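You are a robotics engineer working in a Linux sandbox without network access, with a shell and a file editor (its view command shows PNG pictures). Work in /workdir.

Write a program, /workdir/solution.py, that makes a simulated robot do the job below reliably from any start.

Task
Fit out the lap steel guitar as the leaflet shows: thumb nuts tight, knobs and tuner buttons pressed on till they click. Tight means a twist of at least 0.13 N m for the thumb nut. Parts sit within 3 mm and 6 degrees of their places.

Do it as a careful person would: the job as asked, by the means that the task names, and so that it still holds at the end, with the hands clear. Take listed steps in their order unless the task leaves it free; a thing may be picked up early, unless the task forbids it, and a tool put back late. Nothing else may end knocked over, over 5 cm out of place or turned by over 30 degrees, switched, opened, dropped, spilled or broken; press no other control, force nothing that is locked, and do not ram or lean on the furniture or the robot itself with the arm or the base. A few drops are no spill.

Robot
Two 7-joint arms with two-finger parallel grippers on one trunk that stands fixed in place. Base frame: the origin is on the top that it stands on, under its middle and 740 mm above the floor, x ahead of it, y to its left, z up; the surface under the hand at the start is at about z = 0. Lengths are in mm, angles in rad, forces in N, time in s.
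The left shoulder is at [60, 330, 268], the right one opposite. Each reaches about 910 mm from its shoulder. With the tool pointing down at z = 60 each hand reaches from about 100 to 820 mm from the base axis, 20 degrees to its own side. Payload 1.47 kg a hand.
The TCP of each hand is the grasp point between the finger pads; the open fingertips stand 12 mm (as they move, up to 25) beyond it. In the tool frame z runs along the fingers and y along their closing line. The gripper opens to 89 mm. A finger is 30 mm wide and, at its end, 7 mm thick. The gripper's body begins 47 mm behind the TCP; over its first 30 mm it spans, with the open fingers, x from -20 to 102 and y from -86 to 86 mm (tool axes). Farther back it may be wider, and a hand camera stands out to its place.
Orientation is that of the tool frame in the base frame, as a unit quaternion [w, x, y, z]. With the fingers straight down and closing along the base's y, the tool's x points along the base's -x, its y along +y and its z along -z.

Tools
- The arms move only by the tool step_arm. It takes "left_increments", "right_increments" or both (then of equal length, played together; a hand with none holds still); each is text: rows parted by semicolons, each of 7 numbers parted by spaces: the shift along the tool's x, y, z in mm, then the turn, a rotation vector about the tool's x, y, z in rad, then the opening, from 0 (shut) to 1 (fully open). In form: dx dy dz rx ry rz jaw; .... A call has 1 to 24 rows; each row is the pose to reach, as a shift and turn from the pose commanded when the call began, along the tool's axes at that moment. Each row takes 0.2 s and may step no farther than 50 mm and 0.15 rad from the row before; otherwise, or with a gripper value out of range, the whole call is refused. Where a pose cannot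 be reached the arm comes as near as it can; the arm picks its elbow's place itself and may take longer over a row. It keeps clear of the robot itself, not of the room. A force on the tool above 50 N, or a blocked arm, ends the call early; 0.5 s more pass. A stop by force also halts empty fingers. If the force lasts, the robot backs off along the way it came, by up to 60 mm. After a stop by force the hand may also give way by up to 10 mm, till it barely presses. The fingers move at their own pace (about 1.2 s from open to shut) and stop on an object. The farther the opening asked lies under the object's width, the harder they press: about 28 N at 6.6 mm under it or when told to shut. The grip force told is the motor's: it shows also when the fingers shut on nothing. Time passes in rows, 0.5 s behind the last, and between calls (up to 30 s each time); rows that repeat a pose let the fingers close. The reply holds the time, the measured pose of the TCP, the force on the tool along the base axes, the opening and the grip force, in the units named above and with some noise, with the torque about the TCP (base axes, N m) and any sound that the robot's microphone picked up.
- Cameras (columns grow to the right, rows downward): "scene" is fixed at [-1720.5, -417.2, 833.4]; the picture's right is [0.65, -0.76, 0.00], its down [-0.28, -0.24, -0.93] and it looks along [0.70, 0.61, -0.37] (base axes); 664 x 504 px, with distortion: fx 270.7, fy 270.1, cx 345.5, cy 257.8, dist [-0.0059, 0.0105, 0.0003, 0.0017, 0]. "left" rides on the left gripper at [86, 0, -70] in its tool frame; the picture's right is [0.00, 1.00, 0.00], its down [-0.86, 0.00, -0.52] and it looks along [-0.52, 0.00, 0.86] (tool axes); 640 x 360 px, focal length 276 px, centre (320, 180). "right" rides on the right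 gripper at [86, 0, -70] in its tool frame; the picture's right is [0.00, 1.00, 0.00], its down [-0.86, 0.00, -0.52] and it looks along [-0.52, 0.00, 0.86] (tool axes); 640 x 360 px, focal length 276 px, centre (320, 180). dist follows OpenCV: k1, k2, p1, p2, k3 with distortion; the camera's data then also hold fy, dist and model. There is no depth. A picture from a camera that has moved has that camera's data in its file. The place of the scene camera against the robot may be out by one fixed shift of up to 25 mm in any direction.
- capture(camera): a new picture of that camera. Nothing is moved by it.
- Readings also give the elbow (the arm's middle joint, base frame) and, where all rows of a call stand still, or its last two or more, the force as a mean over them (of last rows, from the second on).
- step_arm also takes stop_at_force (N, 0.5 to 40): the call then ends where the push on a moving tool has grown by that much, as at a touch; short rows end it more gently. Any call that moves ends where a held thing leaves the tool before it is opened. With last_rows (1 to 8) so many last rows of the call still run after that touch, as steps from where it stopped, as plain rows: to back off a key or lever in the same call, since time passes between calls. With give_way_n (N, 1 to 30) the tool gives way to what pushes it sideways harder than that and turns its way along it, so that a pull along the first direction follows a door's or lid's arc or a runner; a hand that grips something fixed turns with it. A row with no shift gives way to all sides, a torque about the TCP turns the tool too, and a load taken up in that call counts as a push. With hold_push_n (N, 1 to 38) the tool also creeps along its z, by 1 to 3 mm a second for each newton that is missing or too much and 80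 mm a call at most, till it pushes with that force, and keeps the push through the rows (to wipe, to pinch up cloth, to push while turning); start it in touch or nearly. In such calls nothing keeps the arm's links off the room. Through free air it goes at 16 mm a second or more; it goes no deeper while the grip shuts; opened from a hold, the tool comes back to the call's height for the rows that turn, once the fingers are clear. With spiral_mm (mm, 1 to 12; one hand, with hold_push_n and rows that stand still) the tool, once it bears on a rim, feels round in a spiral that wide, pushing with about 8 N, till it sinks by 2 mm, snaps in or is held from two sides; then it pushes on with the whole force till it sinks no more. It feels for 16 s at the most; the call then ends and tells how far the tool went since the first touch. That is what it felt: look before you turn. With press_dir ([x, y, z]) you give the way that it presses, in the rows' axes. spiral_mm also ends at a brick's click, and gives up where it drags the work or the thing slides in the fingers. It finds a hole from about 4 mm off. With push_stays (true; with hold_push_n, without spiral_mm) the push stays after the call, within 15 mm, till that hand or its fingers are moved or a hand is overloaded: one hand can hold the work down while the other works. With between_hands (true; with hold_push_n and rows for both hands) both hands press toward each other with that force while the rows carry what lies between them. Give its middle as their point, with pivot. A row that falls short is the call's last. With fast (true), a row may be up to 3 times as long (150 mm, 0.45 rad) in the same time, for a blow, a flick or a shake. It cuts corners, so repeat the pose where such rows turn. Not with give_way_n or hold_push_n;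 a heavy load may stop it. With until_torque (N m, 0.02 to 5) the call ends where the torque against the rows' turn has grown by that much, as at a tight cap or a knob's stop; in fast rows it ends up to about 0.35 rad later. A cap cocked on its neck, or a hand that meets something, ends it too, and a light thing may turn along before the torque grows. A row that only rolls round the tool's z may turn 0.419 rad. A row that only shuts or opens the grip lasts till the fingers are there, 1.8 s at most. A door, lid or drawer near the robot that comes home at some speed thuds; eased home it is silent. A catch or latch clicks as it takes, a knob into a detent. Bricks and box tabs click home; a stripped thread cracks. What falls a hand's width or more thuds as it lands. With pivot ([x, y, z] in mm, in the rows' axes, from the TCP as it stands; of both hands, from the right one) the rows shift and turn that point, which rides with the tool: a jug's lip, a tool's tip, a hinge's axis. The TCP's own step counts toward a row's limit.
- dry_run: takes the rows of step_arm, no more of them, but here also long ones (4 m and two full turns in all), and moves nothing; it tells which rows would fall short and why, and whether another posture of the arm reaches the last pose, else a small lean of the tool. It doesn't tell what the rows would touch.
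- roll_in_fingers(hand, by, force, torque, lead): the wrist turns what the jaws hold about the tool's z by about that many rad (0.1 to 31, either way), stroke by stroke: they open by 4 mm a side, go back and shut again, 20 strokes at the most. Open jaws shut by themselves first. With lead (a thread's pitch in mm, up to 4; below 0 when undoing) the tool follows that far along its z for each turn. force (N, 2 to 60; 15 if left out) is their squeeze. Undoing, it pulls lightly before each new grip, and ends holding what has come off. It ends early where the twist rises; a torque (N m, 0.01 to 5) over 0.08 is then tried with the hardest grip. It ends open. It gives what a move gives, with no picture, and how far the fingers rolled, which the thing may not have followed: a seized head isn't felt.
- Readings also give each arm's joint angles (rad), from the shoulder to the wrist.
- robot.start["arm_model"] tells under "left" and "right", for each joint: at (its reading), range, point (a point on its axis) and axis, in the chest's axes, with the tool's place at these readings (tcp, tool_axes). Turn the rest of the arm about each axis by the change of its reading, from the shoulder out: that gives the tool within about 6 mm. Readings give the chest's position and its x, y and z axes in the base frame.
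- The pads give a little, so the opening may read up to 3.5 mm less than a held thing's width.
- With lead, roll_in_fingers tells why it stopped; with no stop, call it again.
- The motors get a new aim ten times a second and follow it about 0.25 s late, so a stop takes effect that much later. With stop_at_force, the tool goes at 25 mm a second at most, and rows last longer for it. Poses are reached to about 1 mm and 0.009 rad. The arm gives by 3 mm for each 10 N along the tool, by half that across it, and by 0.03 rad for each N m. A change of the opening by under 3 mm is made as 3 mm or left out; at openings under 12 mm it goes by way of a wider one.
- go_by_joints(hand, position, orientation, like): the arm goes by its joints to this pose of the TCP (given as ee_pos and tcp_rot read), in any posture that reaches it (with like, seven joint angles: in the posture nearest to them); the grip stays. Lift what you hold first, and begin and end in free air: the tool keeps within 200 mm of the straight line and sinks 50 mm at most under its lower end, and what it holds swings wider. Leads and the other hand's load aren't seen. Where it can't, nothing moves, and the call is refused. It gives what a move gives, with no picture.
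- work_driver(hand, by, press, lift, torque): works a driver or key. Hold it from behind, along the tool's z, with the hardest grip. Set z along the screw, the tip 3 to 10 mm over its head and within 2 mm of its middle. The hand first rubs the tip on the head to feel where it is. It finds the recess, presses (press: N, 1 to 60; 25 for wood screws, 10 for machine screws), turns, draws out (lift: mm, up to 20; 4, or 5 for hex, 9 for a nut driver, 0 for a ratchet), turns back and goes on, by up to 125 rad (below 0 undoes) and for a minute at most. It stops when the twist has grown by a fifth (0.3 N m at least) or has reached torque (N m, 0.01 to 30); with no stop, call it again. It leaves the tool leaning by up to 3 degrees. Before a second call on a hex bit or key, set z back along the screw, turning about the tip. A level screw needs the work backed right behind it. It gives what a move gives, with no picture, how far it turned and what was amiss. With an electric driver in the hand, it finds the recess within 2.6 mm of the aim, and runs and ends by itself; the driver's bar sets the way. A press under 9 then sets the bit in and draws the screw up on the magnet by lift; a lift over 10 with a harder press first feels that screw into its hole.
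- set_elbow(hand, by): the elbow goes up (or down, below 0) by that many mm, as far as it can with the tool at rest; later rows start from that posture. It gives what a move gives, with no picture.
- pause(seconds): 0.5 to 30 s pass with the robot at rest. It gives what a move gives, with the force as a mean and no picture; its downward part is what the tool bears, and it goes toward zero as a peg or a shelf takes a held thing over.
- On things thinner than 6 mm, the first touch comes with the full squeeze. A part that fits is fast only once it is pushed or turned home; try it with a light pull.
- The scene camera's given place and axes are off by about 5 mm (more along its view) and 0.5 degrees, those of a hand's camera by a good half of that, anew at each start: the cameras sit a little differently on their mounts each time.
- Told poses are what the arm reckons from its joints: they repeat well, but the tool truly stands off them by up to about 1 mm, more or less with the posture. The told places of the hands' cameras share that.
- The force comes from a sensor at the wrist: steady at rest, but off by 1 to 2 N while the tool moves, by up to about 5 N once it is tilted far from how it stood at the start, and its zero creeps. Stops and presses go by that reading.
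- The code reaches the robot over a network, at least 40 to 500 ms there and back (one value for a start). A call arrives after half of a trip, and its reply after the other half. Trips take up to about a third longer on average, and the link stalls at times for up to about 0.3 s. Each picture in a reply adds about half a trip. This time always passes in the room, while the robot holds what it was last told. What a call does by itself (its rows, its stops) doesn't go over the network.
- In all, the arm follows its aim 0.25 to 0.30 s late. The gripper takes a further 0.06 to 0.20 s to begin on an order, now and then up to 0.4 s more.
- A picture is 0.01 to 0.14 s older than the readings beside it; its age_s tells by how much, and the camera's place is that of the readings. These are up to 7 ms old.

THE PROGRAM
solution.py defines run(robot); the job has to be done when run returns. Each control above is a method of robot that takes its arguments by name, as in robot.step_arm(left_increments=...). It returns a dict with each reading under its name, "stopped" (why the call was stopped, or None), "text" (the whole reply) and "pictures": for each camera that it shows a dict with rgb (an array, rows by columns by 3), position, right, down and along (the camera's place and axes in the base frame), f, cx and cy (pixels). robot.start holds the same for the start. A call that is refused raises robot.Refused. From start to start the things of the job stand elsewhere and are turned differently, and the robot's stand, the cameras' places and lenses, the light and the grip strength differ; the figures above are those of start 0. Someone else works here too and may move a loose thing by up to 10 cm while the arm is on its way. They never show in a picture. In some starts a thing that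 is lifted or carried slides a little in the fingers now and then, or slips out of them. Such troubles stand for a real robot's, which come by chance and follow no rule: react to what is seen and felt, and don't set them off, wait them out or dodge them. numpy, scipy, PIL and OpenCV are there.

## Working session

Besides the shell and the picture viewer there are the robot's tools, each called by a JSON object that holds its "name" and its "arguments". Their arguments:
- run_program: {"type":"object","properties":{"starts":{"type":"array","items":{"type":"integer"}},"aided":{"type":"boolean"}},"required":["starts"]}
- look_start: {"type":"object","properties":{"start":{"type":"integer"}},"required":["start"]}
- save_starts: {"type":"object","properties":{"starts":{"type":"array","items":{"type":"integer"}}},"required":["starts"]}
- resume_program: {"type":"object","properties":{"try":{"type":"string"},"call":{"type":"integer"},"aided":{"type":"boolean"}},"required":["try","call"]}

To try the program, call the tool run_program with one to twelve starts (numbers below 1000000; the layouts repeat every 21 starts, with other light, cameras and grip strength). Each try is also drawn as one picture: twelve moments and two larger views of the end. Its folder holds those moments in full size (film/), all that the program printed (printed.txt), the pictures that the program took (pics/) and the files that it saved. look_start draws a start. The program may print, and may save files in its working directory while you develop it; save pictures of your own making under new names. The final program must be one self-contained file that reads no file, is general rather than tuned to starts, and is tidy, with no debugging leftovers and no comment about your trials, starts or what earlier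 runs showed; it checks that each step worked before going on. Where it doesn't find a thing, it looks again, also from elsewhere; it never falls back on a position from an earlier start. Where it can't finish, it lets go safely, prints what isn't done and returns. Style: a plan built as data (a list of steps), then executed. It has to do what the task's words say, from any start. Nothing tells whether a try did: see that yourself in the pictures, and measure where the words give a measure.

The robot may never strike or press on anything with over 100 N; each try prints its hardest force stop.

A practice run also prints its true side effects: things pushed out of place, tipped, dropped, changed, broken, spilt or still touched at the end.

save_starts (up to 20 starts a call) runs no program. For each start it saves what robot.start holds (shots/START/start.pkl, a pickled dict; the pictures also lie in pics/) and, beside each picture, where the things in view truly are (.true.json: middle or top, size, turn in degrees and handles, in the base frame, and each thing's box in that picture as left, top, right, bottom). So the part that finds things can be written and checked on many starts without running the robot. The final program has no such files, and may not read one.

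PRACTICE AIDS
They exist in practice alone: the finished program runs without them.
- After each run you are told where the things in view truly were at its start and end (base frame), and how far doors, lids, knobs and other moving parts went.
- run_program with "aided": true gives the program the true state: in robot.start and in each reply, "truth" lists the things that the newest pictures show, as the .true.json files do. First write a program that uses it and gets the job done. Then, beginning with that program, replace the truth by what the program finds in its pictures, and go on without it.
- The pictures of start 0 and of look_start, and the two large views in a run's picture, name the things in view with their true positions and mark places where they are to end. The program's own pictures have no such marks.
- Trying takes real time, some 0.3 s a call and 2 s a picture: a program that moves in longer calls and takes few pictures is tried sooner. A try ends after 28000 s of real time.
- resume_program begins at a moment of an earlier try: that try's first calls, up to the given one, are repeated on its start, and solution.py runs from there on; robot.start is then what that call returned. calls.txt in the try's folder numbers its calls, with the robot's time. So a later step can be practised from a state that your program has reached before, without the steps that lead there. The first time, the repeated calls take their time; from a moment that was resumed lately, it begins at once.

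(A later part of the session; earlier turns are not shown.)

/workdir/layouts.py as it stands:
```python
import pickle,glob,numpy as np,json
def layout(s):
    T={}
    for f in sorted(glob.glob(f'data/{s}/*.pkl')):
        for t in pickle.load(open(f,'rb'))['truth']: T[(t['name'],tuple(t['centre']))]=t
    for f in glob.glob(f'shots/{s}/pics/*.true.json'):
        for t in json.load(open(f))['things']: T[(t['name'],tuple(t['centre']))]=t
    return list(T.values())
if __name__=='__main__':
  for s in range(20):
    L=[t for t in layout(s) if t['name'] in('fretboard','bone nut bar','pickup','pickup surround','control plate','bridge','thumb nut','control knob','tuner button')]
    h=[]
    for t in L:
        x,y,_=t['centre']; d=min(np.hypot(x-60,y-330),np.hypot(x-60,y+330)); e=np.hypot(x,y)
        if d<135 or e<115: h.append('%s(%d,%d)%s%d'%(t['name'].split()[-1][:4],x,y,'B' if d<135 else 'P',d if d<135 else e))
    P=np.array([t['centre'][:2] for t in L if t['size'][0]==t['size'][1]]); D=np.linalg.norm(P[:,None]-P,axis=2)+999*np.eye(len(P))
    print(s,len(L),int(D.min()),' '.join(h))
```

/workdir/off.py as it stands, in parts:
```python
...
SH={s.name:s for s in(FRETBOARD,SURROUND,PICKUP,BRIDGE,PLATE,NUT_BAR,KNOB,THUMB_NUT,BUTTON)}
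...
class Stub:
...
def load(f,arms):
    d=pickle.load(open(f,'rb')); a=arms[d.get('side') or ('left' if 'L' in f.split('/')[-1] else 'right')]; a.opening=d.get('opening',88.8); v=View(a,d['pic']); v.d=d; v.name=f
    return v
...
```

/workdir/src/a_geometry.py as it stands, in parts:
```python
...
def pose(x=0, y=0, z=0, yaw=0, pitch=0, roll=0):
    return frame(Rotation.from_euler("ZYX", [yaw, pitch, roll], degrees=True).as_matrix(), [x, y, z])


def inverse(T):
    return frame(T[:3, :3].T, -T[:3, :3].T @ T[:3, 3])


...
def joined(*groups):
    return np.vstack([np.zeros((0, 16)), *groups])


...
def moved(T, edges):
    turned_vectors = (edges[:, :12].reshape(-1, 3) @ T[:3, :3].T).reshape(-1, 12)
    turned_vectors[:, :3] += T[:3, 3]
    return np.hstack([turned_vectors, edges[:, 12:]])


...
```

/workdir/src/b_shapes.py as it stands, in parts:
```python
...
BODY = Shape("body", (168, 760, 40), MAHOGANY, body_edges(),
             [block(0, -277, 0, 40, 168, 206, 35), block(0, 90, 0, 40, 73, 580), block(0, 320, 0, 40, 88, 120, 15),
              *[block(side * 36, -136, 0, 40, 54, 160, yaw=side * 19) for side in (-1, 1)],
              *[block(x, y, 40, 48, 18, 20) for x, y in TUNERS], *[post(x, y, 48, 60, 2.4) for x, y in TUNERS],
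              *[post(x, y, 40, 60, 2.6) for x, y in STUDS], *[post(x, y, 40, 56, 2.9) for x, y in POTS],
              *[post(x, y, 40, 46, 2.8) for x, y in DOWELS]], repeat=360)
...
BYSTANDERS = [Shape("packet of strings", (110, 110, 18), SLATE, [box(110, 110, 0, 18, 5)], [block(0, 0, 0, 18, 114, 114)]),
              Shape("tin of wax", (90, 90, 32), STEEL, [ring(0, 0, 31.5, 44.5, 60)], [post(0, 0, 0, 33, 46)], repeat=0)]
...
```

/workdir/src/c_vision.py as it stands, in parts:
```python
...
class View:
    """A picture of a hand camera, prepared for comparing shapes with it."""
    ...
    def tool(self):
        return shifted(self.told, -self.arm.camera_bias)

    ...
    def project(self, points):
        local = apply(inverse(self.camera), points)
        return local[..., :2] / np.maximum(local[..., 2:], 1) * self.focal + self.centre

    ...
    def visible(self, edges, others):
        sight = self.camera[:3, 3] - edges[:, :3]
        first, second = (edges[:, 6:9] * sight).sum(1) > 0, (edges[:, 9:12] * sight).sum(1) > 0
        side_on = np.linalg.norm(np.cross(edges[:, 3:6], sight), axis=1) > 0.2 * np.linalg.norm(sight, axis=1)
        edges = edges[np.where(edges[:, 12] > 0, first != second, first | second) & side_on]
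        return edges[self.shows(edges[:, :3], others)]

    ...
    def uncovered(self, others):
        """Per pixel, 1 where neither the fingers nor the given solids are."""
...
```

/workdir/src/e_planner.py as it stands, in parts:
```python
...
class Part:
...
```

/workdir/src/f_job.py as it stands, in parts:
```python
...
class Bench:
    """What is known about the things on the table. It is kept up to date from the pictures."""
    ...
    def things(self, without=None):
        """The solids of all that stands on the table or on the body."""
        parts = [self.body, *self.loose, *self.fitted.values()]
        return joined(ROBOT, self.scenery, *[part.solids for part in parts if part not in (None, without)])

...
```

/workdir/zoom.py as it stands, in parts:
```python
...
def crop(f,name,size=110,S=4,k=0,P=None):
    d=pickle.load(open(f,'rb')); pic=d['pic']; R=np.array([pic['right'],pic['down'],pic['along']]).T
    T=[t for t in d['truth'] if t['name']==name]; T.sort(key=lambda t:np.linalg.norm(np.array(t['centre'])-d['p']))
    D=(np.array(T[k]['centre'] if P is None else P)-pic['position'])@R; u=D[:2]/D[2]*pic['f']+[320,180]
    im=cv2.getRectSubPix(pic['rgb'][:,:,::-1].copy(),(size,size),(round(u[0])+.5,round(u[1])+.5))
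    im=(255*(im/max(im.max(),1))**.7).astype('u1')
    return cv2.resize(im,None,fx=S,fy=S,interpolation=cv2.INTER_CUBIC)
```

```bash
cd /workdir; cut -c1-230 runs/021_start0/printed.txt | head -150
```

```text
[ 21   36.8]   find_body (374.5 54.1 0.0 y-0.0 t0.0) fit 0.48 share 12.05  
[ 21   36.8]     find packet of strings 8 (332.4 569.7 -0.0 y98.1 t0.0) 0.90(f0.90 s1.67 c0.84) 
[ 21   36.8]     find tin of wax 8 (327.9 -466.3 0.0 y0.0 t0.0) 0.57(f0.57 s2.47 c0.97) 
[ 34   61.7]     find fretboard 8 (260.2 234.7 12.0 y90.0 t0.0) 0.73(f0.73 s10.14 c0.56) err[ 0.2 -0.3  0. ] tilt 0
[ 34   61.7]     find pickup surround 8 (226.4 -165.2 -0.0 y96.5 t0.0) 0.89(f0.89 s5.85 c1.00) err[ 0.4 -0.2 -0.5] tilt 0
[ 34   61.7]     find pickup 8 (245.9 -41.2 0.0 y82.2 t0.0) 0.81(f0.81 s5.65 c0.66) err[-0.1 -0.2 -0.5] tilt 0
[ 34   61.7]     find bridge 8 (259.1 -268.7 -0.0 y90.7 t0.0) 0.71(f0.71 s4.93 c0.83) err[ 0.1  0.3 -0.5] tilt 0
[ 34   61.7]     find control plate 8 (118.2 -141.5 12.0 y114.3 t0.0) 0.71(f0.71 s5.30 c1.00) err[ 0.2  0.5 -0. ] tilt 0
[ 34   61.7]     find bone nut bar 8 (128.0 49.4 0.0 y108.0 t0.0) 0.77(f0.77 s5.40 c0.92) 
[ 34   61.7]     find control knob 8 (172.5 25.9 0.0 y0.0 t0.0) 0.86(f0.86 s3.93 c0.90)  ; (164.2 -32.6 0.0 y-0.0 t0.0) 0.85(f0.85 s4.28 c0.90) 
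[ 34   61.7]     find thumb nut 8 (212.2 -254.1 -0.0 y-0.0 t0.0) 0.77(f0.77 s4.91 c0.94) err[ 0.2 -0.1 -0. ] tilt 0 ; (213.0 -318.3 -0.0 y0.0 t0.0) 0.75(f0.75 s4.87 c0.94) err[-0.  -0.3 -0. ] tilt 0
[ 34   61.7]     find tuner button 8 (95.7 158.8 0.0 y0.0 t0.0) 0.76(f0.76 s4.72 c0.67) err[-0.3 -0.2 -0.5] tilt 0 ; (154.9 348.5 -0.0 y-0.0 t0.0) 0.75(f0.75 s4.39 c0.83) err[-0.1 -0.5 -0.5] tilt 0 ; (136.9 285.5 -0.0 y-0.0 t0.0) 
[ 34   61.7]   survey body (372.1 55.1 0.0 y0.0 t0.0) err[0.1 0.1 0. ] tilt 0 mounts [array([-0.77,  1.69,  2.03]), array([ 2.93, -1.92,  2.04])] (cpu 25.9)
[ 34   61.7]   choose left fretboard at (260.2 234.7 12.0 y90.0 t0.0) tool (260.2 234.7 34.4 y-90.0 t0.0) lean 0 w 58 open 74  
[ 37   89.7]     find fretboard 1 (260.0 234.2 11.9 y90.0 t0.0) 0.86(f0.86 s1.04 c0.57) err[ 0.  -0.8 -0.1] tilt 0
[ 41   96.5]     find fretboard 1 (259.9 234.5 11.9 y90.0 t0.0) 0.83(f0.86 s0.69 c0.46) err[-0.1 -0.5 -0.1] tilt 0
[ 43  102.3]   take True opening 57.9 (cpu 2.8)
[ 45  104.0]     see fretboard fit 0.86 share 0.66 d [-0.51 -0.11  0.18] [ 0.03  0.06 -0.16] err[-0.6 -0.9 -0.4] tilt 0
[ 45  104.0]     see body fit 0.91 share 0.09 d [-0.1  -0.35 -0.01] [-0.    0.    0.03] err[ 0.  -0.3 -0. ] tilt 0
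[ 48  111.8]   lower gap -0.25 at (372.0 87.2 40.0 y90.0 t0.0) off [-0.23  0.14] F [-0.4  0.  -0.2] 
[ 51  114.6]     see body fit 0.76 share 0.31 d [ 0.15 -1.21 -0.46] [-0.01 -0.   -0.12] err[ 0.1 -1.5 -0.5] tilt 0
[ 51  114.6]   in_place True fit 0.86 share 0.99 col 0.69 d [-0.41  0.84  0.39] 0.1deg err[ 0.1 -2.  -0.5] tilt 0 
[ 51  114.6]   carry_out the fretboard at (0, 32) on the body True  ======== real 117 s (cpu 3.1)
[ 51  114.6]   choose left bone nut bar at (128.0 49.4 0.0 y108.0 t0.0) tool (128.0 49.4 37.7 y18.0 t0.0) lean 0 w 58 open 74  
[ 54  121.3]     find bone nut bar 1 (127.7 49.4 0.0 y107.8 t0.0) 0.91(f0.91 s0.96 c0.99) err[-0.3  0.4 -0.5] tilt 0
[ 58  127.1]     find bone nut bar 1 (127.9 49.4 -0.0 y108.1 t0.0) 0.82(f0.82 s0.96 c0.78) err[-0.1  0.4 -0.5] tilt 0
[ 60  132.1]   take True opening 57.9 
[ 62  136.6]     see bone nut bar fit 0.79 share 0.90 d [ 0.26 -0.13  0.25] [-0.01  0.46  0.1 ] err[-0.2 -0.4  0.1] tilt 0
[ 62  136.6]     see body fit 0.74 share 1.51 d [-0.44  1.53  0.21] [0.01 0.   0.07] err[-0.1  0.1 -0.3] tilt 0
[ 66  144.9]   lower gap 0.22 at (372.0 300.1 31.7 y-0.0 t0.0) off [ 0.58 -0.19] F [-0.3  0.1  0.3] 
[ 69  148.5]     see body fit 0.71 share 1.72 d [-0.26  0.29  0.11] [0.01 0.   0.02] err[-0.2  0.4 -0.2] tilt 0
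[ 69  148.5]   in_place True fit 0.95 share 0.76 col 0.99 d [ 0.39 -0.97  0.36] 0.4deg err[-0.3  0.4 -0.7] tilt 0 
[ 69  148.5]   carry_out the bone nut bar at (0, 245) on the body True  ======== real 146 s (cpu 1.8)
[ 69  148.5]   choose right pickup at (245.9 -41.2 0.0 y82.2 t0.0) tool (245.9 -41.2 42.0 y82.2 t0.0) lean 0 w 22 open 38  
[ 73  156.9]     find pickup 1 (246.3 -41.0 0.0 y82.3 t0.0) 0.89(f0.89 s0.91 c0.91) err[ 0.3  0.  -0.5] tilt 0
[ 77  162.7]     find pickup 1 (246.5 -41.3 -0.0 y82.1 t0.0) 0.87(f0.87 s0.91 c0.90) err[ 0.5 -0.3 -0.5] tilt 0
[ 79  167.1]   take True opening 22.1 
[ 81  169.1]     see pickup fit 0.88 share 0.85 d [-0.46  0.34  0.18] [-0.02 -0.1  -0.02] err[ 0.5 -0.3 -0.6] tilt 0
[ 81  169.1]     see body fit 0.84 share 1.03 d [ 0.61 -0.31  0.18] [-0.    0.    0.01] err[ 0.3  0.1 -0.1] tilt 0
[ 86  177.9]   lower gap 11.95 at (372.4 -217.9 25.9 y0.0 t0.0) off [0.05 0.16] F [-1.2  0.3 -0.3]  <<<<< HIGH 
[ 89  180.4]     see pickup fit 0.88 share 0.85 d [-0.08  0.02  0.06] [-0.03 -0.04 -0.01] err[-0.  -0.7 -0.2] tilt 0
[ 89  180.4]     see body fit 0.84 share 1.02 d [-0.32 -0.31  0.08] [ 0.    0.   -0.03] err[ 0.1 -0.2  0. ] tilt 0
[ 93  189.5]   lower gap -0.29 at (372.1 -218.2 26.0 y-0.0 t0.0) off [ 0.46 -0.09] F [-1.   0.   0.5] 
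[ 96  192.6]     see body fit 0.84 share 0.96 d [0.26 0.29 0.05] [ 0.    0.   -0.02] err[0.5 0.  0.1] tilt 0
[ 96  192.6]   in_place True fit 0.80 share 0.80 col 0.82 d [ 0.04  0.03 -0.55] 0.1deg err[ 0.3  0.  -0.4] tilt 0 
[ 96  192.6]   carry_out the pickup at (0, -273) on the body True  ======== real 184 s 
[ 96  192.6]   choose left control plate at (118.2 -141.5 12.0 y114.3 t0.0) tool (114.0 -132.0 37.5 y-65.7 t0.0) lean 0 w 28 open 44  
[100  201.9]     find control plate 1 (118.4 -142.0 12.0 y114.3 t0.0) 0.86(f0.86 s0.80 c1.00) err[ 0.4 -0.   0. ] tilt 0
[104  208.4]     find control plate 1 (118.3 -142.1 12.0 y114.3 t0.0) 0.84(f0.84 s0.83 c1.00) err[ 0.3 -0.1 -0. ] tilt 0
[106  213.1]   take True opening 28.0 (cpu 1.6)
[108  215.3]     see control plate fit 0.76 share 0.71 d [-0.18 -0.04 -0.47] [-0.01  0.15 -0.03] err[-0.8 -0.5 -0.1] tilt 0
[108  215.3]     see body fit 0.74 share 0.33 d [-0.63 -1.21  0.12] [-0.01  0.    0.01] err[-0.2 -1.2  0.2] tilt 0
[113  225.6]   lower gap 0.19 at (435.7 -193.2 40.2 y90.0 t0.0) off [0.65 0.31] F [-0.3  0.2  0.3] 
[116  228.6]     see body fit 0.60 share 0.70 d [ 0.14 -1.71 -0.02] [ 0.   -0.   -0.08] err[ 0.2 -2.8  0.2] tilt 0
[116  228.6]   in_place True fit 0.85 share 0.63 col 1.00 d [0.24 1.49 0.74] 0.6deg err[-0.2 -1.9  0.2] tilt 0 
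[116  228.6]   carry_out the control plate at (64, -247) on the body True  ======== real 217 s (cpu 2.1)
[116  228.6]   choose right pickup surround at (226.4 -165.2 -0.0 y96.5 t0.0) tool (226.4 -165.2 25.6 y96.5 t0.0) lean 0 w 42 open 58  
[122  240.1]     find pickup surround 1 (226.7 -165.0 0.0 y96.5 t0.0) 0.91(f0.91 s0.89 c1.00) err[ 0.7  0.  -0.5] tilt 0
[126  246.5]     find pickup surround 1 (226.9 -165.2 0.1 y96.4 t0.0) 0.78(f0.78 s0.89 c1.00) err[ 0.9 -0.2 -0.4] tilt 0
[128  251.4]   take True opening 41.9 
[130  253.9]     see pickup surround fit 0.74 share 0.85 d [-0.26  0.24 -0.17] [-0.04 -0.12  0.19] err[0.8 0.2 0.3] tilt 1
[130  253.9]     see body fit 0.78 share 1.02 d [ 0.68  2.72 -0.15] [0.01 0.   0.1 ] err[ 0.4 -0.1  0. ] tilt 0
[134  262.6]   lower gap 0.17 at (372.5 -218.1 40.0 y0.0 t0.0) off [0.52 0.44] F [-0.5  0.6  0.1] 
[137  265.5]     see body fit 0.81 share 0.91 d [-0.14 -0.2   0.01] [0. 0. 0.] err[ 0.3 -0.3  0.1] tilt 0
[137  265.5]   in_place True fit 0.89 share 0.64 col 1.00 d [1.03 0.51 0.61] 0.4deg err[-0.7 -0.3 -0.4] tilt 0 
[137  265.5]   carry_out the pickup surround at (0, -273) on the body True  ======== real 243 s 
[137  265.5]   choose right bridge at (259.1 -268.7 -0.0 y90.7 t0.0) tool (255.5 -268.8 19.3 y0.7 t10.0) lean 10 w 84 open 88  
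[140  270.4]     find bridge 1 (259.1 -268.9 0.0 y90.2 t0.0) 0.72(f0.73 s0.61 c0.49) err[ 0.1  0.1 -0.5] tilt 0
[144  277.0]     find bridge 1 
[145  279.6]   take False opening 88.8 
[154  291.8]     find bridge 4 (259.0 -268.7 -0.0 y90.6 t0.0) 0.75(f0.75 s3.93 c0.84) err[ 0.   0.3 -0.5] tilt 0
[154  291.8]   choose right bridge at (259.0 -268.7 -0.0 y90.6 t0.0) tool (255.5 -268.7 19.3 y0.6 t10.0) lean 10 w 84 open 88  (cpu 2.8)
[157  300.1]     find bridge 1 (259.3 -269.0 0.0 y90.6 t0.0) 0.76(f0.77 s0.56 c0.49) err[ 0.3  0.  -0.5] tilt 0
[161  306.6]     find bridge 1 
[162  309.3]   take False opening 88.8 
[171  321.9]     find bridge 4 (259.2 -268.9 -0.0 y90.6 t0.0) 0.75(f0.75 s3.93 c0.82) err[ 0.2  0.1 -0.5] tilt 0
[171  321.9]   choose right bridge at (259.2 -268.9 -0.0 y90.6 t0.0) tool (255.6 -268.9 19.3 y0.6 t10.0) lean 10 w 84 open 88  (cpu 3.0)
[174  329.9]     find bridge 1 (259.1 -269.0 0.0 y90.3 t0.0) 0.67(f0.70 s0.61 c0.47) err[ 0.1 -0.  -0.5] tilt 0
[178  336.3]     find bridge 1 
[179  338.9]   take False opening 88.8 
[188  350.8]     find bridge 4 (259.1 -268.9 -0.0 y90.8 t0.0) 0.74(f0.74 s3.93 c0.81) err[ 0.1  0.1 -0.5] tilt 0
[188  350.8]   choose right bridge at (259.1 -268.9 -0.0 y90.8 t0.0) tool (255.5 -269.0 19.3 y0.8 t10.0) lean 10 w 84 open 88  (cpu 3.1)
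[191  358.9]     find bridge 1 (259.7 -268.8 -0.0 y90.7 t0.0) 0.72(f0.73 s0.53 c0.48) err[ 0.7  0.2 -0.5] tilt 0
[195  365.3]     find bridge 1 
[196  368.0]   take False opening 88.3 
[205  379.7]     find bridge 4 (259.2 -269.0 -0.0 y90.5 t0.0) 0.76(f0.76 s3.93 c0.83) err[ 0.2 -0.  -0.5] tilt 0
[205  379.7]   choose right bridge at (259.2 -269.0 -0.0 y90.5 t0.0) tool (255.6 -269.0 19.3 y0.5 t10.0) lean 10 w 84 open 88  (cpu 2.9)
[208  387.6]     find bridge 1 (259.2 -269.1 0.0 y90.5 t0.0) 0.80(f0.80 s0.61 c0.50) err[ 0.2 -0.1 -0.5] tilt 0
[212  393.9]     find bridge 1 
[213  396.7]   take False opening 88.8 
[222  408.2]     find bridge 4 (259.1 -268.7 -0.0 y90.7 t0.0) 0.75(f0.75 s3.93 c0.82) err[ 0.1  0.3 -0.5] tilt 0
[222  408.2]   choose right bridge at (259.1 -268.7 -0.0 y90.7 t0.0) tool (255.6 -268.8 19.3 y0.7 t10.0) lean 10 w 84 open 88  (cpu 3.0)
[225  416.0]     find bridge 1 (259.4 -268.9 -0.0 y90.5 t0.0) 0.69(f0.70 s0.59 c0.48) err[ 0.4  0.1 -0.5] tilt 0
[229  422.4]     find bridge 1 
[230  425.0]   take False opening 88.8 
[239  436.6]     find bridge 4 (259.2 -268.9 -0.0 y90.5 t0.0) 0.76(f0.76 s3.93 c0.84) err[ 0.2  0.1 -0.5] tilt 0
[239  436.6]   choose right bridge at (259.2 -268.9 -0.0 y90.5 t0.0) tool (255.6 -268.9 19.3 y0.5 t10.0) lean 10 w 84 open 88  (cpu 3.0)
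[242  444.9]     find bridge 1 (259.1 -269.1 -0.0 y90.5 t0.0) 0.74(f0.74 s0.61 c0.51) err[ 0.1 -0.1 -0.5] tilt 0
[246  451.3]     find bridge 1 
[247  453.9]   take False opening 88.8 
[256  465.6]     find bridge 4 (259.0 -268.8 -0.0 y90.5 t0.0) 0.77(f0.77 s3.93 c0.85) err[ 0.   0.2 -0.5] tilt 0
[256  465.6]   choose right bridge at (259.0 -268.8 -0.0 y90.5 t0.0) tool (255.4 -268.8 19.3 y0.5 t10.0) lean 10 w 84 open 88  (cpu 3.1)
[259  475.1]     find bridge 1 (259.2 -268.9 0.0 y90.3 t0.0) 0.71(f0.72 s0.61 c0.48) err[ 0.2  0.1 -0.5] tilt 0
[263  481.5]     find bridge 1 
[264  484.2]   take False opening 88.3 
[273  495.6]     find bridge 4 (259.1 -268.9 -0.0 y90.4 t0.0) 0.77(f0.77 s3.93 c0.83) err[ 0.1  0.1 -0.5] tilt 0
[273  495.6]   choose right bridge at (259.1 -268.9 -0.0 y90.4 t0.0) tool (255.5 -268.9 19.3 y0.4 t10.0) lean 10 w 84 open 88  (cpu 3.0)
[276  503.8]     find bridge 1 (259.6 -268.9 0.0 y90.4 t0.0) 0.68(f0.73 s0.51 c0.44) err[ 0.6  0.1 -0.5] tilt 0
[280  510.2]     find bridge 1 
[281  512.8]   take False opening 88.8 
[290  525.4]     find bridge 4 (259.1 -268.8 -0.0 y90.7 t0.0) 0.76(f0.76 s3.93 c0.84) err[ 0.1  0.2 -0.5] tilt 0
[290  525.4]   choose right bridge at (259.1 -268.8 -0.0 y90.7 t0.0) tool (255.5 -268.9 19.3 y0.7 t10.0) lean 10 w 84 open 88  (cpu 3.1)
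[293  534.1]     find bridge 1 (259.3 -269.1 0.0 y90.3 t0.0) 0.67(f0.71 s0.61 c0.44) err[ 0.3 -0.1 -0.5] tilt 0
[297  540.5]     find bridge 1 
[298  543.1]   take False opening 88.8 
Trouble with the bridge at (0, -337) on the body: the bridge could not be got into a good grip.
[307  555.4]     find bridge 4 (259.0 -268.9 -0.0 y90.6 t0.0) 0.75(f0.75 s3.93 c0.83) err[ 0.   0.1 -0.5] tilt 0
[307  555.4]   choose right bridge at (259.0 -268.9 -0.0 y90.6 t0.0) tool (255.5 -269.0 19.3 y0.6 t10.0) lean 10 w 84 open 88  (cpu 3.0)
[310  563.5]     find bridge 1 (259.6 -268.9 0.0 y90.6 t0.0) 0.68(f0.72 s0.51 c0.44) err[ 0.6  0.1 -0.5] tilt 0
[314  569.9]     find bridge 1 
[315  573.3]   take False opening 88.8 
[324  585.8]     find bridge 4 (259.1 -269.0 -0.0 y90.6 t0.0) 0.72(f0.72 s3.93 c0.84) err[ 0.1 -0.  -0.5] tilt 0
[324  585.8]   choose right bridge at (259.1 -269.0 -0.0 y90.6 t0.0) tool (255.5 -269.0 19.3 y0.6 t10.0) lean 10 w 84 open 88  (cpu 3.0)
[327  594.7]     find bridge 1 (259.2 -269.0 0.0 y90.3 t0.0) 0.72(f0.74 s0.61 c0.47) err[ 0.2  0.  -0.5] tilt 0
[331  601.1]     find bridge 1 
[332  603.9]   take False opening 88.3 
[341  616.3]     find bridge 4 (259.1 -269.0 -0.0 y90.6 t0.0) 0.73(f0.73 s3.93 c0.82) err[ 0.1  0.  -0.5] tilt 0
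[341  616.3]   choose right bridge at (259.1 -269.0 -0.0 y90.6 t0.0) tool (255.5 -269.0 19.3 y0.6 t10.0) lean 10 w 84 open 88  (cpu 3.1)
[344  624.4]     find bridge 1 (258.8 -269.0 -0.0 y90.2 t0.0) 0.71(f0.71 s0.61 c0.52) err[-0.2  0.  -0.5] tilt 0
[348  630.9]     find bridge 1 
[349  633.5]   take False opening 88.8 
[358  645.1]     find bridge 4 (259.1 -268.9 -0.0 y90.5 t0.0) 0.76(f0.76 s3.93 c0.84) err[ 0.1  0.1 -0.5] tilt 0
[358  645.1]   choose right bridge at (259.1 -268.9 -0.0 y90.5 t0.0) tool (255.6 -268.9 19.3 y0.5 t10.0) lean 10 w 84 open 88  (cpu 3.1)
[361  653.3]     find bridge 1 (259.4 -268.8 -0.0 y90.4 t0.0) 0.71(f0.74 s0.60 c0.46) err[ 0.4  0.2 -0.5] tilt 0
[365  659.7]     find bridge 1 
[366  662.3]   take False opening 88.8 
[375  673.8]     find bridge 4 (259.1 -268.9 -0.0 y90.6 t0.0) 0.73(f0.73 s3.93 c0.82) err[ 0.1  0.1 -0.5] tilt 0
[375  673.8]   choose right bridge at (259.1 -268.9 -0.0 y90.6 t0.0) tool (255.5 -268.9 19.3 y0.6 t10.0) lean 10 w 84 open 88  (cpu 3.1)
[378  682.1]     find bridge 1 (259.4 -269.2 0.0 y90.5 t0.0) 0.74(f0.74 s0.61 c0.50) err[ 0.4 -0.2 -0.5] tilt 0
[382  688.5]     find bridge 1 
[383  691.1]   take False opening 88.8 
[392  702.6]     find bridge 4 (259.1 -268.7 -0.0 y90.9 t0.0) 0.73(f0.73 s3.93 c0.82) err[ 0.1  0.3 -0.5] tilt 0
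[392  702.6]   choose right bridge at (259.1 -268.7 -0.0 y90.9 t0.0) tool (255.5 -268.8 19.3 y0.9 t10.0) lean 10 w 84 open 88  (cpu 2.9)
[395  710.7]     find bridge 1 (259.3 -268.6 -0.0 y90.6 t0.0) 0.73(f0.75 s0.59 c0.48) err[ 0.3  0.4 -0.5] tilt 0
[399  717.2]     find bridge 1 
[400  720.0]   take False opening 88.8 
[409  731.6]     find bridge 4 (259.1 -269.0 -0.0 y90.6 t0.0) 0.76(f0.76 s3.93 c0.83) err[ 0.1  0.  -0.5] tilt 0
[409  731.6]   choose right bridge at (259.1 -269.0 -0.0 y90.6 t0.0) tool (255.5 -269.0 19.3 y0.6 t10.0) lean 10 w 84 open 88  (cpu 3.0)
[412  739.6]     find bridge 1 (259.2 -268.9 0.0 y90.6 t0.0) 0.79(f0.79 s0.61 c0.52) err[ 0.2  0.1 -0.5] tilt 0
[416  746.0]     find bridge 1 
```

View /workdir/runs/021_start0/film.png

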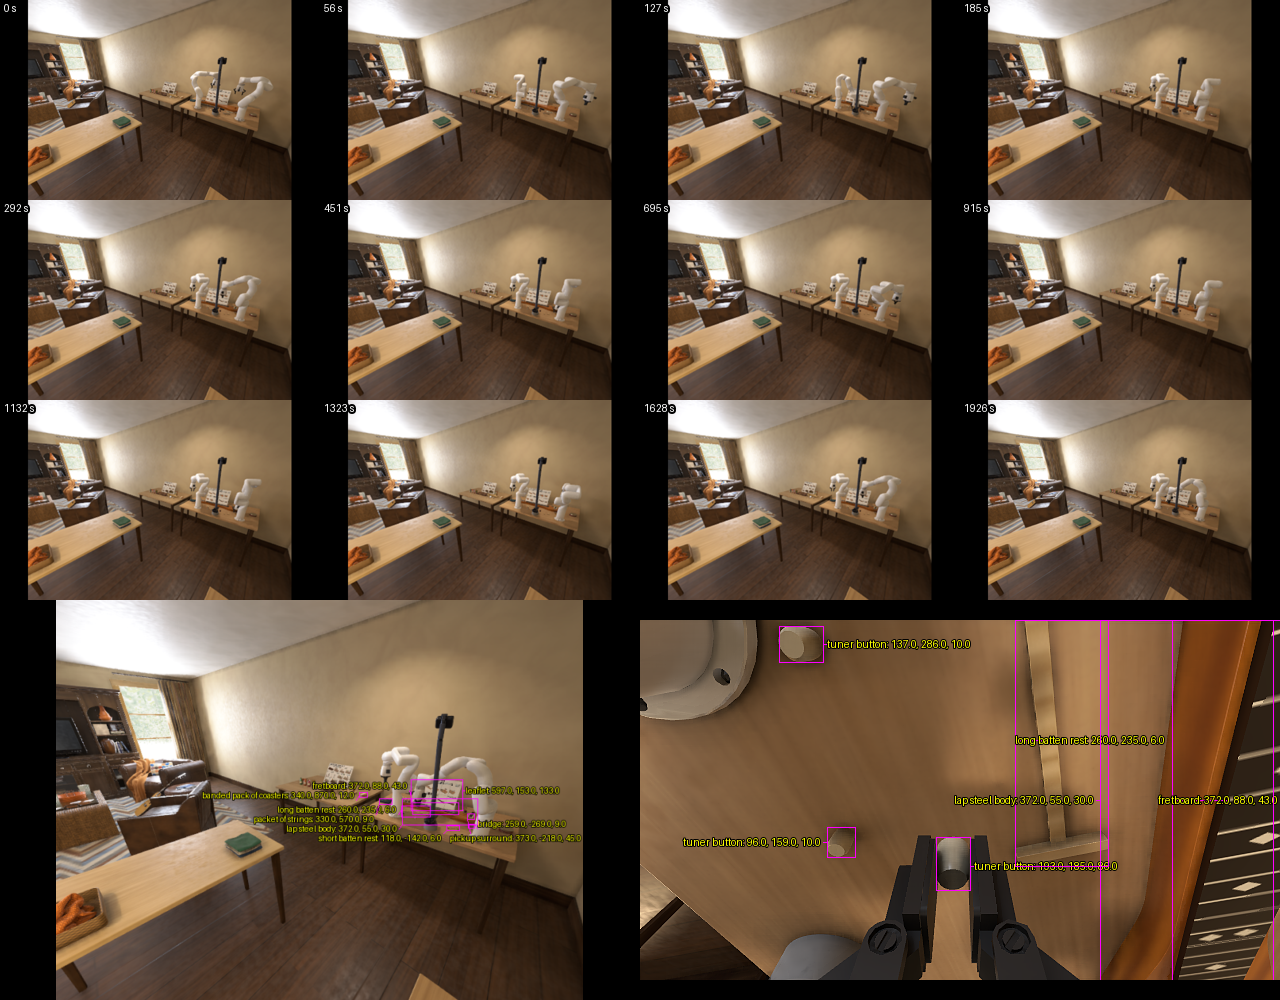

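```bash
cd /workdir; grep -v "bridge\|take False" runs/021_start0/printed.txt | awk 'NR>55' | cut -c1-200 | head -90
cat >> off.py <<'E'
ALL={**SH,**{s.name:s for s in BYSTANDERS},'body':BODY}
def rv(run,n):
    """a saved view of a practice run, with the bench as it was"""
    d=pickle.load(open(glob.glob(f'runs/{run}*/v{n:03d}.pkl')[0],'rb')); a=Stub(d['side']); a.opening=d['opening']; a.mount=d['mount']; a.camera_bias=d['bias']; a.table_colour=d['table']
    v=View(a,d['pic']); v.d=d; b=v.b=Bench(); b.scenery=d['scenery']
    if d['body'] is not None: b.body=Part(BODY,d['body'])
    b.loose=[Part(ALL[n],T) for n,T in d['loose']]; b.fitted={i:Part(ALL[n],T) for i,(n,T) in enumerate(d['fitted'])}
    v.held=None
    if d['load']:
        T=v.tool@inverse(d['load'][1]); v.held=min((p for p in b.loose if p.shape.name==d['load'][0]),key=lambda p:np.linalg.norm(p.pose[:3,3]-T[:3,3])); v.held.pose=T
    return v
def show(run,ns,out='v/m.png',S=1,cols=2,crop=None,marks=True):
    ims=[]
    for n in ns:
        v=rv(run,n); b=v.b; im=cv2.resize(v.d['pic']['rgb'][:,:,::-1],None,fx=S,fy=S,interpolation=cv2.INTER_CUBIC); im=(255*(im/255)**.75).astype('u1')
        if marks:
            for p in [b.body,*b.loose,*b.fitted.values()]:
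                if p is not None:
                    for u in v.project(v.visible(moved(p.pose,p.shape.edges),b.things(p))[:,:3]): cv2.circle(im,tuple(np.int32((u+.5)*S)),int(S>1.5),(0,255,0),-1)
            m=cv2.resize(v.uncovered(joined()),None,fx=S,fy=S); im[cv2.Canny((m*255).astype('u1'),50,100)>0]=(0,0,255)
        if crop: im=im[int(crop[1]*S):int(crop[3]*S),int(crop[0]*S):int(crop[2]*S)]
        im=np.ascontiguousarray(im); cv2.putText(im,str(n),(3,14),0,.5,(0,255,255),1); ims.append(im)
    while len(ims)%cols: ims.append(ims[0]*0)
    cv2.imwrite(out,np.vstack([np.hstack(ims[i:i+cols]) for i in range(0,len(ims),cols)]))
E
python3 -c "
from off import *
show('021',[140,144,45,51,108,116])"
```

```text
[116  228.6]   choose right pickup surround at (226.4 -165.2 -0.0 y96.5 t0.0) tool (226.4 -165.2 25.6 y96.5 t0.0) lean 0 w 42 open 58  
[122  240.1]     find pickup surround 1 (226.7 -165.0 0.0 y96.5 t0.0) 0.91(f0.91 s0.89 c1.00) err[ 0.7  0.  -0.5] tilt 0
[126  246.5]     find pickup surround 1 (226.9 -165.2 0.1 y96.4 t0.0) 0.78(f0.78 s0.89 c1.00) err[ 0.9 -0.2 -0.4] tilt 0
[128  251.4]   take True opening 41.9 
[130  253.9]     see pickup surround fit 0.74 share 0.85 d [-0.26  0.24 -0.17] [-0.04 -0.12  0.19] err[0.8 0.2 0.3] tilt 1
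[130  253.9]     see body fit 0.78 share 1.02 d [ 0.68  2.72 -0.15] [0.01 0.   0.1 ] err[ 0.4 -0.1  0. ] tilt 0
[134  262.6]   lower gap 0.17 at (372.5 -218.1 40.0 y0.0 t0.0) off [0.52 0.44] F [-0.5  0.6  0.1] 
[137  265.5]     see body fit 0.81 share 0.91 d [-0.14 -0.2   0.01] [0. 0. 0.] err[ 0.3 -0.3  0.1] tilt 0
[137  265.5]   in_place True fit 0.89 share 0.64 col 1.00 d [1.03 0.51 0.61] 0.4deg err[-0.7 -0.3 -0.4] tilt 0 
[137  265.5]   carry_out the pickup surround at (0, -273) on the body True  ======== real 243 s 
[978 1730.6]   choose right control knob at (172.4 26.1 0.0 y-0.0 t0.0) tool (172.4 26.1 33.0 y75.0 t0.0) lean 0 w 23 open 39  
[981 1735.2]     find control knob 1 (172.7 26.0 0.0 y0.0 t0.0) 0.75(f0.75 s1.00 c0.96) err[ 0.7 -0.   0. ] tilt 0
[985 1741.2]     find control knob 1 (173.0 25.9 -0.0 y0.0 t0.0) 0.71(f0.71 s0.95 c0.93) err[ 1.  -0.1 -0. ] tilt 0
[987 1745.6]   take True opening 22.4 
[988 1748.4]   go right (436.6 -162.1 108.5 y30.0 t0.0) wanted [ 0.42 -0.    0.    2.42  0.    0.72 -0.11] got [ 0.72 -0.   -0.3   2.42 -0.01  0.72 -0.1 ] (435.5 -160.8 108.5 y30.1 t0.2) 
[989 1748.4]     see control knob fit 0.76 share 0.75 d [-0.11  0.36  0.36] [0.06 0.09 0.01] err[ 0.4 -0.4 -0.3] tilt 0
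[989 1748.4]     see body fit 0.75 share 0.73 d [-0.33 -0.06 -0.  ] [0.   0.01 0.02] err[-0.1 -0.4  0.1] tilt 0
[993 1757.0]   lower gap 0.25 at (436.0 -162.3 45.1 y-45.0 t0.0) off [-0.22 -0.37] F [0.3 0.5 0.2] 
[996 1759.8]     see body fit 0.75 share 0.63 d [0.25 0.07 0.01] [ 0.    0.01 -0.  ] err[ 0.1 -0.3  0.1] tilt 0
[996 1759.8]   in_place True fit 0.74 share 0.98 col 0.99 d [-0.08  0.12  0.59] 0.2deg err[ 0.2 -0.3 -0.3] tilt 0 
[1000 1767.5]       press (436.5 -162.0 88.5 y30.1 t0.4) [-1.   0.3  5.7]
[1001 1768.7]       press (437.1 -162.0 88.5 y30.1 t0.2) [-4.  -1.  12.5]
[1002 1770.1]       press (437.3 -162.0 88.4 y30.2 t0.2) [-3.9 -2.4 17.9]
[1003 1771.2]       press (437.2 -162.1 88.3 y30.2 t0.3) [-4.9 -1.6 23.1]
[1004 1772.2]   ~ step_arm heard: snap
[1004 1772.2]       press (436.6 -162.3 87.5 y30.2 t0.3) [-6.8 -2.3 27.8]
[1005 1773.3]       press (436.0 -162.6 87.3 y30.2 t0.3) [2.4 1.9 5.8]
[1007 1774.7]     see body fit 0.76 share 0.65 d [-0.03 -0.03 -0.04] [0.   0.01 0.01] err[ 0.  -0.3  0.1] tilt 0
[1007 1774.7]   in_place True fit 0.73 share 0.83 col 0.87 d [0.29 0.13 0.17] 0.2deg err[ 0.2 -0.3  0.1] tilt 0 
[1007 1774.7]   carry_out the control knob at (64, -217) on the body True  ======== real 1501 s 
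[1007 1774.7]   choose right control knob at (164.5 -32.8 0.0 y0.0 t0.0) tool (164.5 -32.8 33.0 y75.0 t0.0) lean 0 w 23 open 39  
[1010 1780.9]     find control knob 1 (164.4 -32.7 0.0 y0.0 t0.0) 0.79(f0.79 s1.00 c0.99) err[0.4 0.3 0. ] tilt 0
[1014 1786.9]     find control knob 1 (164.4 -32.7 -0.0 y0.0 t0.0) 0.76(f0.76 s0.95 c0.93) err[ 0.4  0.3 -0. ] tilt 0
[1016 1791.1]   take True opening 22.7 
[1018 1793.4]     see control knob fit 0.74 share 0.77 d [-0.33  0.4   0.13] [ 0.01 -0.29  0.01] err[-0.1 -0.6 -0.4] tilt 0
[1018 1793.4]     see body fit 0.80 share 0.68 d [-0.14 -0.01 -0.01] [ 0.01  0.01 -0.04] err[ 0.1 -0.3  0.1] tilt 0
[1022 1801.3]   lower gap 0.41 at (436.1 -222.3 45.1 y-60.0 t0.0) off [0.08 0.06] F [-0.3  0.1  0.7] 
[1025 1804.4]     see body fit 0.82 share 0.53 d [ 0.14  0.2  -0.  ] [0.   0.   0.02] err[ 0.1 -0.1  0.2] tilt 0
[1025 1804.4]   in_place True fit 0.73 share 0.98 col 0.96 d [0.23 0.06 0.15] 0.4deg err[ 0.2 -0.1 -0.2] tilt 0 
[1029 1812.4]       press (437.1 -222.0 88.6 y15.2 t0.0) [-2.2 -0.3  6.2]
[1030 1813.5]       press (437.0 -221.9 88.4 y15.2 t0.1) [-3.8 -1.7 12.2]
[1031 1814.6]   ~ step_arm heard: snap
[1031 1814.6]       press (436.6 -222.1 87.4 y15.2 t0.1) [-5.1 -1.7 17. ]
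[1032 1815.7]       press (434.5 -222.8 89.2 y15.2 t0.0) [-0.2  0.4  0.2]
[1034 1816.8]     see body fit 0.84 share 0.67 d [ 0.28 -0.03 -0.13] [0.01 0.   0.01] err[ 0.3 -0.2  0.1] tilt 0
[1034 1816.8]   in_place True fit 0.70 share 0.79 col 0.85 d [ 0.55 -0.12  0.77] 0.4deg err[ 0.5 -0.1  0.1] tilt 0 
[1034 1816.8]   carry_out the control knob at (64, -277) on the body True  ======== real 1542 s 
[1034 1816.8]   choose left tuner button at (109.2 109.2 0.0 y0.0 t0.0) tool (109.2 109.2 33.0 y-75.0 t0.0) lean 0 w 16 open 32  (cpu 2.0)
[1038 1826.9]     find tuner button 1 (108.8 108.9 0.0 y0.0 t0.0) 0.81(f0.81 s1.00 c0.85) err[-0.2 -0.1 -0.5] tilt 0
[1042 1833.0]     find tuner button 1 (109.0 108.6 0.0 y0.0 t0.0) 0.64(f0.64 s0.95 c0.70) err[-0.  -0.4 -0.5] tilt 0
[1044 1837.3]   take True opening 15.7 
[1046 1840.2]     see tuner button fit 0.81 share 0.69 d [-0.19 -0.11 -0.05] [ 0.02  0.46 -0.01] err[0.5 0.1 0.5] tilt 0
[1046 1840.2]     see body fit 0.77 share 1.26 d [ 0.08 -0.19 -0.07] [0.   0.   0.16] err[ 1.4 -0.4  0. ] tilt 0
[1049 1846.6]   lower gap -0.03 at (400.2 411.7 49.0 y90.2 t0.0) off [0.44 0.35] F [-0.1 -0.4  0.1] 
[1052 1849.2]     see body fit 0.78 share 1.21 d [-0.28  0.18 -0.2 ] [-0.01  0.   -0.16] err[ 0.1 -0.2 -0.1] tilt 0
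[1052 1849.2]   in_place True fit 0.87 share 0.96 col 0.93 d [1.1  0.08 1.11] 0.4deg err[-0.1 -0.1 -0.4] tilt 0 
[1056 1856.4]       press (400.3 411.7 93.7 y15.2 t0.1) [-2.7 -1.   6.4]
[1057 1857.5]       press (400.2 411.7 93.5 y15.2 t0.3) [-3.4 -2.2 12.2]
[1058 1858.6]   ~ step_arm heard: snap
[1058 1858.6]       press (399.8 411.7 92.4 y15.2 t0.3) [-5.1 -1.3 17.3]
[1059 1859.7]       press (398.3 410.8 94.4 y15.2 t0.2) [ 0.2 -0.4 -0.6]
[1061 1860.8]     see body fit 0.79 share 1.40 d [ 0.37  0.08 -0.19] [-0.01  0.   -0.06] err[ 0.2 -0.1 -0.3] tilt 0
[1061 1860.8]   in_place True fit 0.86 share 0.58 col 0.68 d [0.65 0.14 1.1 ] 0.3deg err[ 0.3 -0.1 -0.8] tilt 0 
[1061 1860.8]   carry_out the tuner button at (28, 357) on the body True  ======== real 1586 s (cpu 3.1)
[1061 1860.8]   choose left tuner button at (177.9 84.6 0.1 y0.0 t0.0) tool (177.9 84.6 33.1 y-60.0 t0.0) lean 0 w 16 open 32  
[1064 1867.1]     find tuner button 1 (178.2 84.5 0.1 y0.0 t0.0) 0.79(f0.79 s1.00 c0.80) err[ 0.2 -0.5 -0.4] tilt 0
[1068 1873.4]     find tuner button 1 (178.3 84.1 -0.0 y0.0 t0.0) 0.62(f0.62 s0.94 c0.70) err[ 0.3 -0.9 -0.5] tilt 0
[1070 1877.8]   take True opening 15.7 
[1072 1880.2]     see tuner button fit 0.86 share 0.67 d [-0.4  -0.2  -0.32] [-0.02  1.05  0.  ] err[0.1 0.1 0. ] tilt 1
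[1072 1880.2]     see body fit 0.81 share 1.12 d [-0.46 -0.2   0.11] [ 0.01 -0.   -0.01] 
[1076 1887.7]   lower gap 0.33 at (399.8 375.7 48.8 y120.0 t0.0) off [0.27 0.31] F [0.2 0.  0.1] 
[1079 1890.5]     see body fit 0.80 share 1.10 d [ 0.04  0.22 -0.1 ] [-0.  0. -0.] 
[1079 1890.5]   in_place True fit 0.87 share 0.96 col 0.98 d [0.1  0.43 1.34] 0.5deg err[-0.2 -0.  -0.6] tilt 0 
[1083 1897.9]       press (400.2 375.7 93.5 y60.0 t0.2) [-2.5 -0.7  6.7]
[1084 1899.0]       press (400.2 375.8 93.4 y60.0 t0.2) [-3.5 -1.3 12.5]
[1085 1900.2]       press (400.4 375.6 93.4 y60.0 t0.2) [-5.2 -0.4 18.6]
[1086 1901.3]   ~ step_arm heard: snap
[1086 1901.3]       press (400.2 375.9 92.4 y60.0 t0.5) [-5.9 -1.1 22.9]
[1087 1902.4]       press (397.5 375.3 92.7 y60.0 t0.1) [ 1.5 -0.1  1.9]
[1089 1903.7]     see body fit 0.81 share 1.25 d [ 0.04 -0.15  0.27] [0.01 0.   0.02] 
[1089 1903.7]   in_place True fit 0.87 share 0.57 col 0.85 d [0.22 0.42 1.04] 0.4deg err[-0.1 -0.2 -0.6] tilt 0 
[1089 1903.7]   carry_out the tuner button at (28, 321) on the body True  ======== real 1630 s (cpu 2.3)
[1089 1903.7]   choose right tuner button at (95.5 157.9 0.0 y0.0 t0.0) tool (95.5 157.9 33.0 y90.0 t0.0) lean 0 w 16 open 32 RELAY 
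[1091 1907.8] REFUSED go_by_joints it found no way there; nothing moved
[1090 1907.8]   ! go go_by_joints was refused: it found no way there; nothing moved
[1090 1907.8]   ! take go_by_joints was refused: it found no way there; nothing moved
Trouble with the tuner button at (28, 285) on the body: go_by_joints was refused: it found no way there; nothing moved.
[1090 1907.8]   choose right tuner button at (192.8 184.3 0.0 y-0.0 t0.0) tool (192.8 184.3 33.0 y75.0 t0.0) lean 0 w 16 open 32 RELAY 
[1093 1915.1]     find tuner button 1 (193.1 184.6 0.0 y-0.0 t0.0) 0.83(f0.83 s1.00 c0.94) err[ 0.1 -0.4 -0.5] tilt 0
[1097 1921.1]     find tuner button 1 (193.4 184.9 0.0 y-0.0 t0.0) 0.72(f0.72 s0.93 c0.98) err[ 0.4 -0.1 -0.5] tilt 0
```

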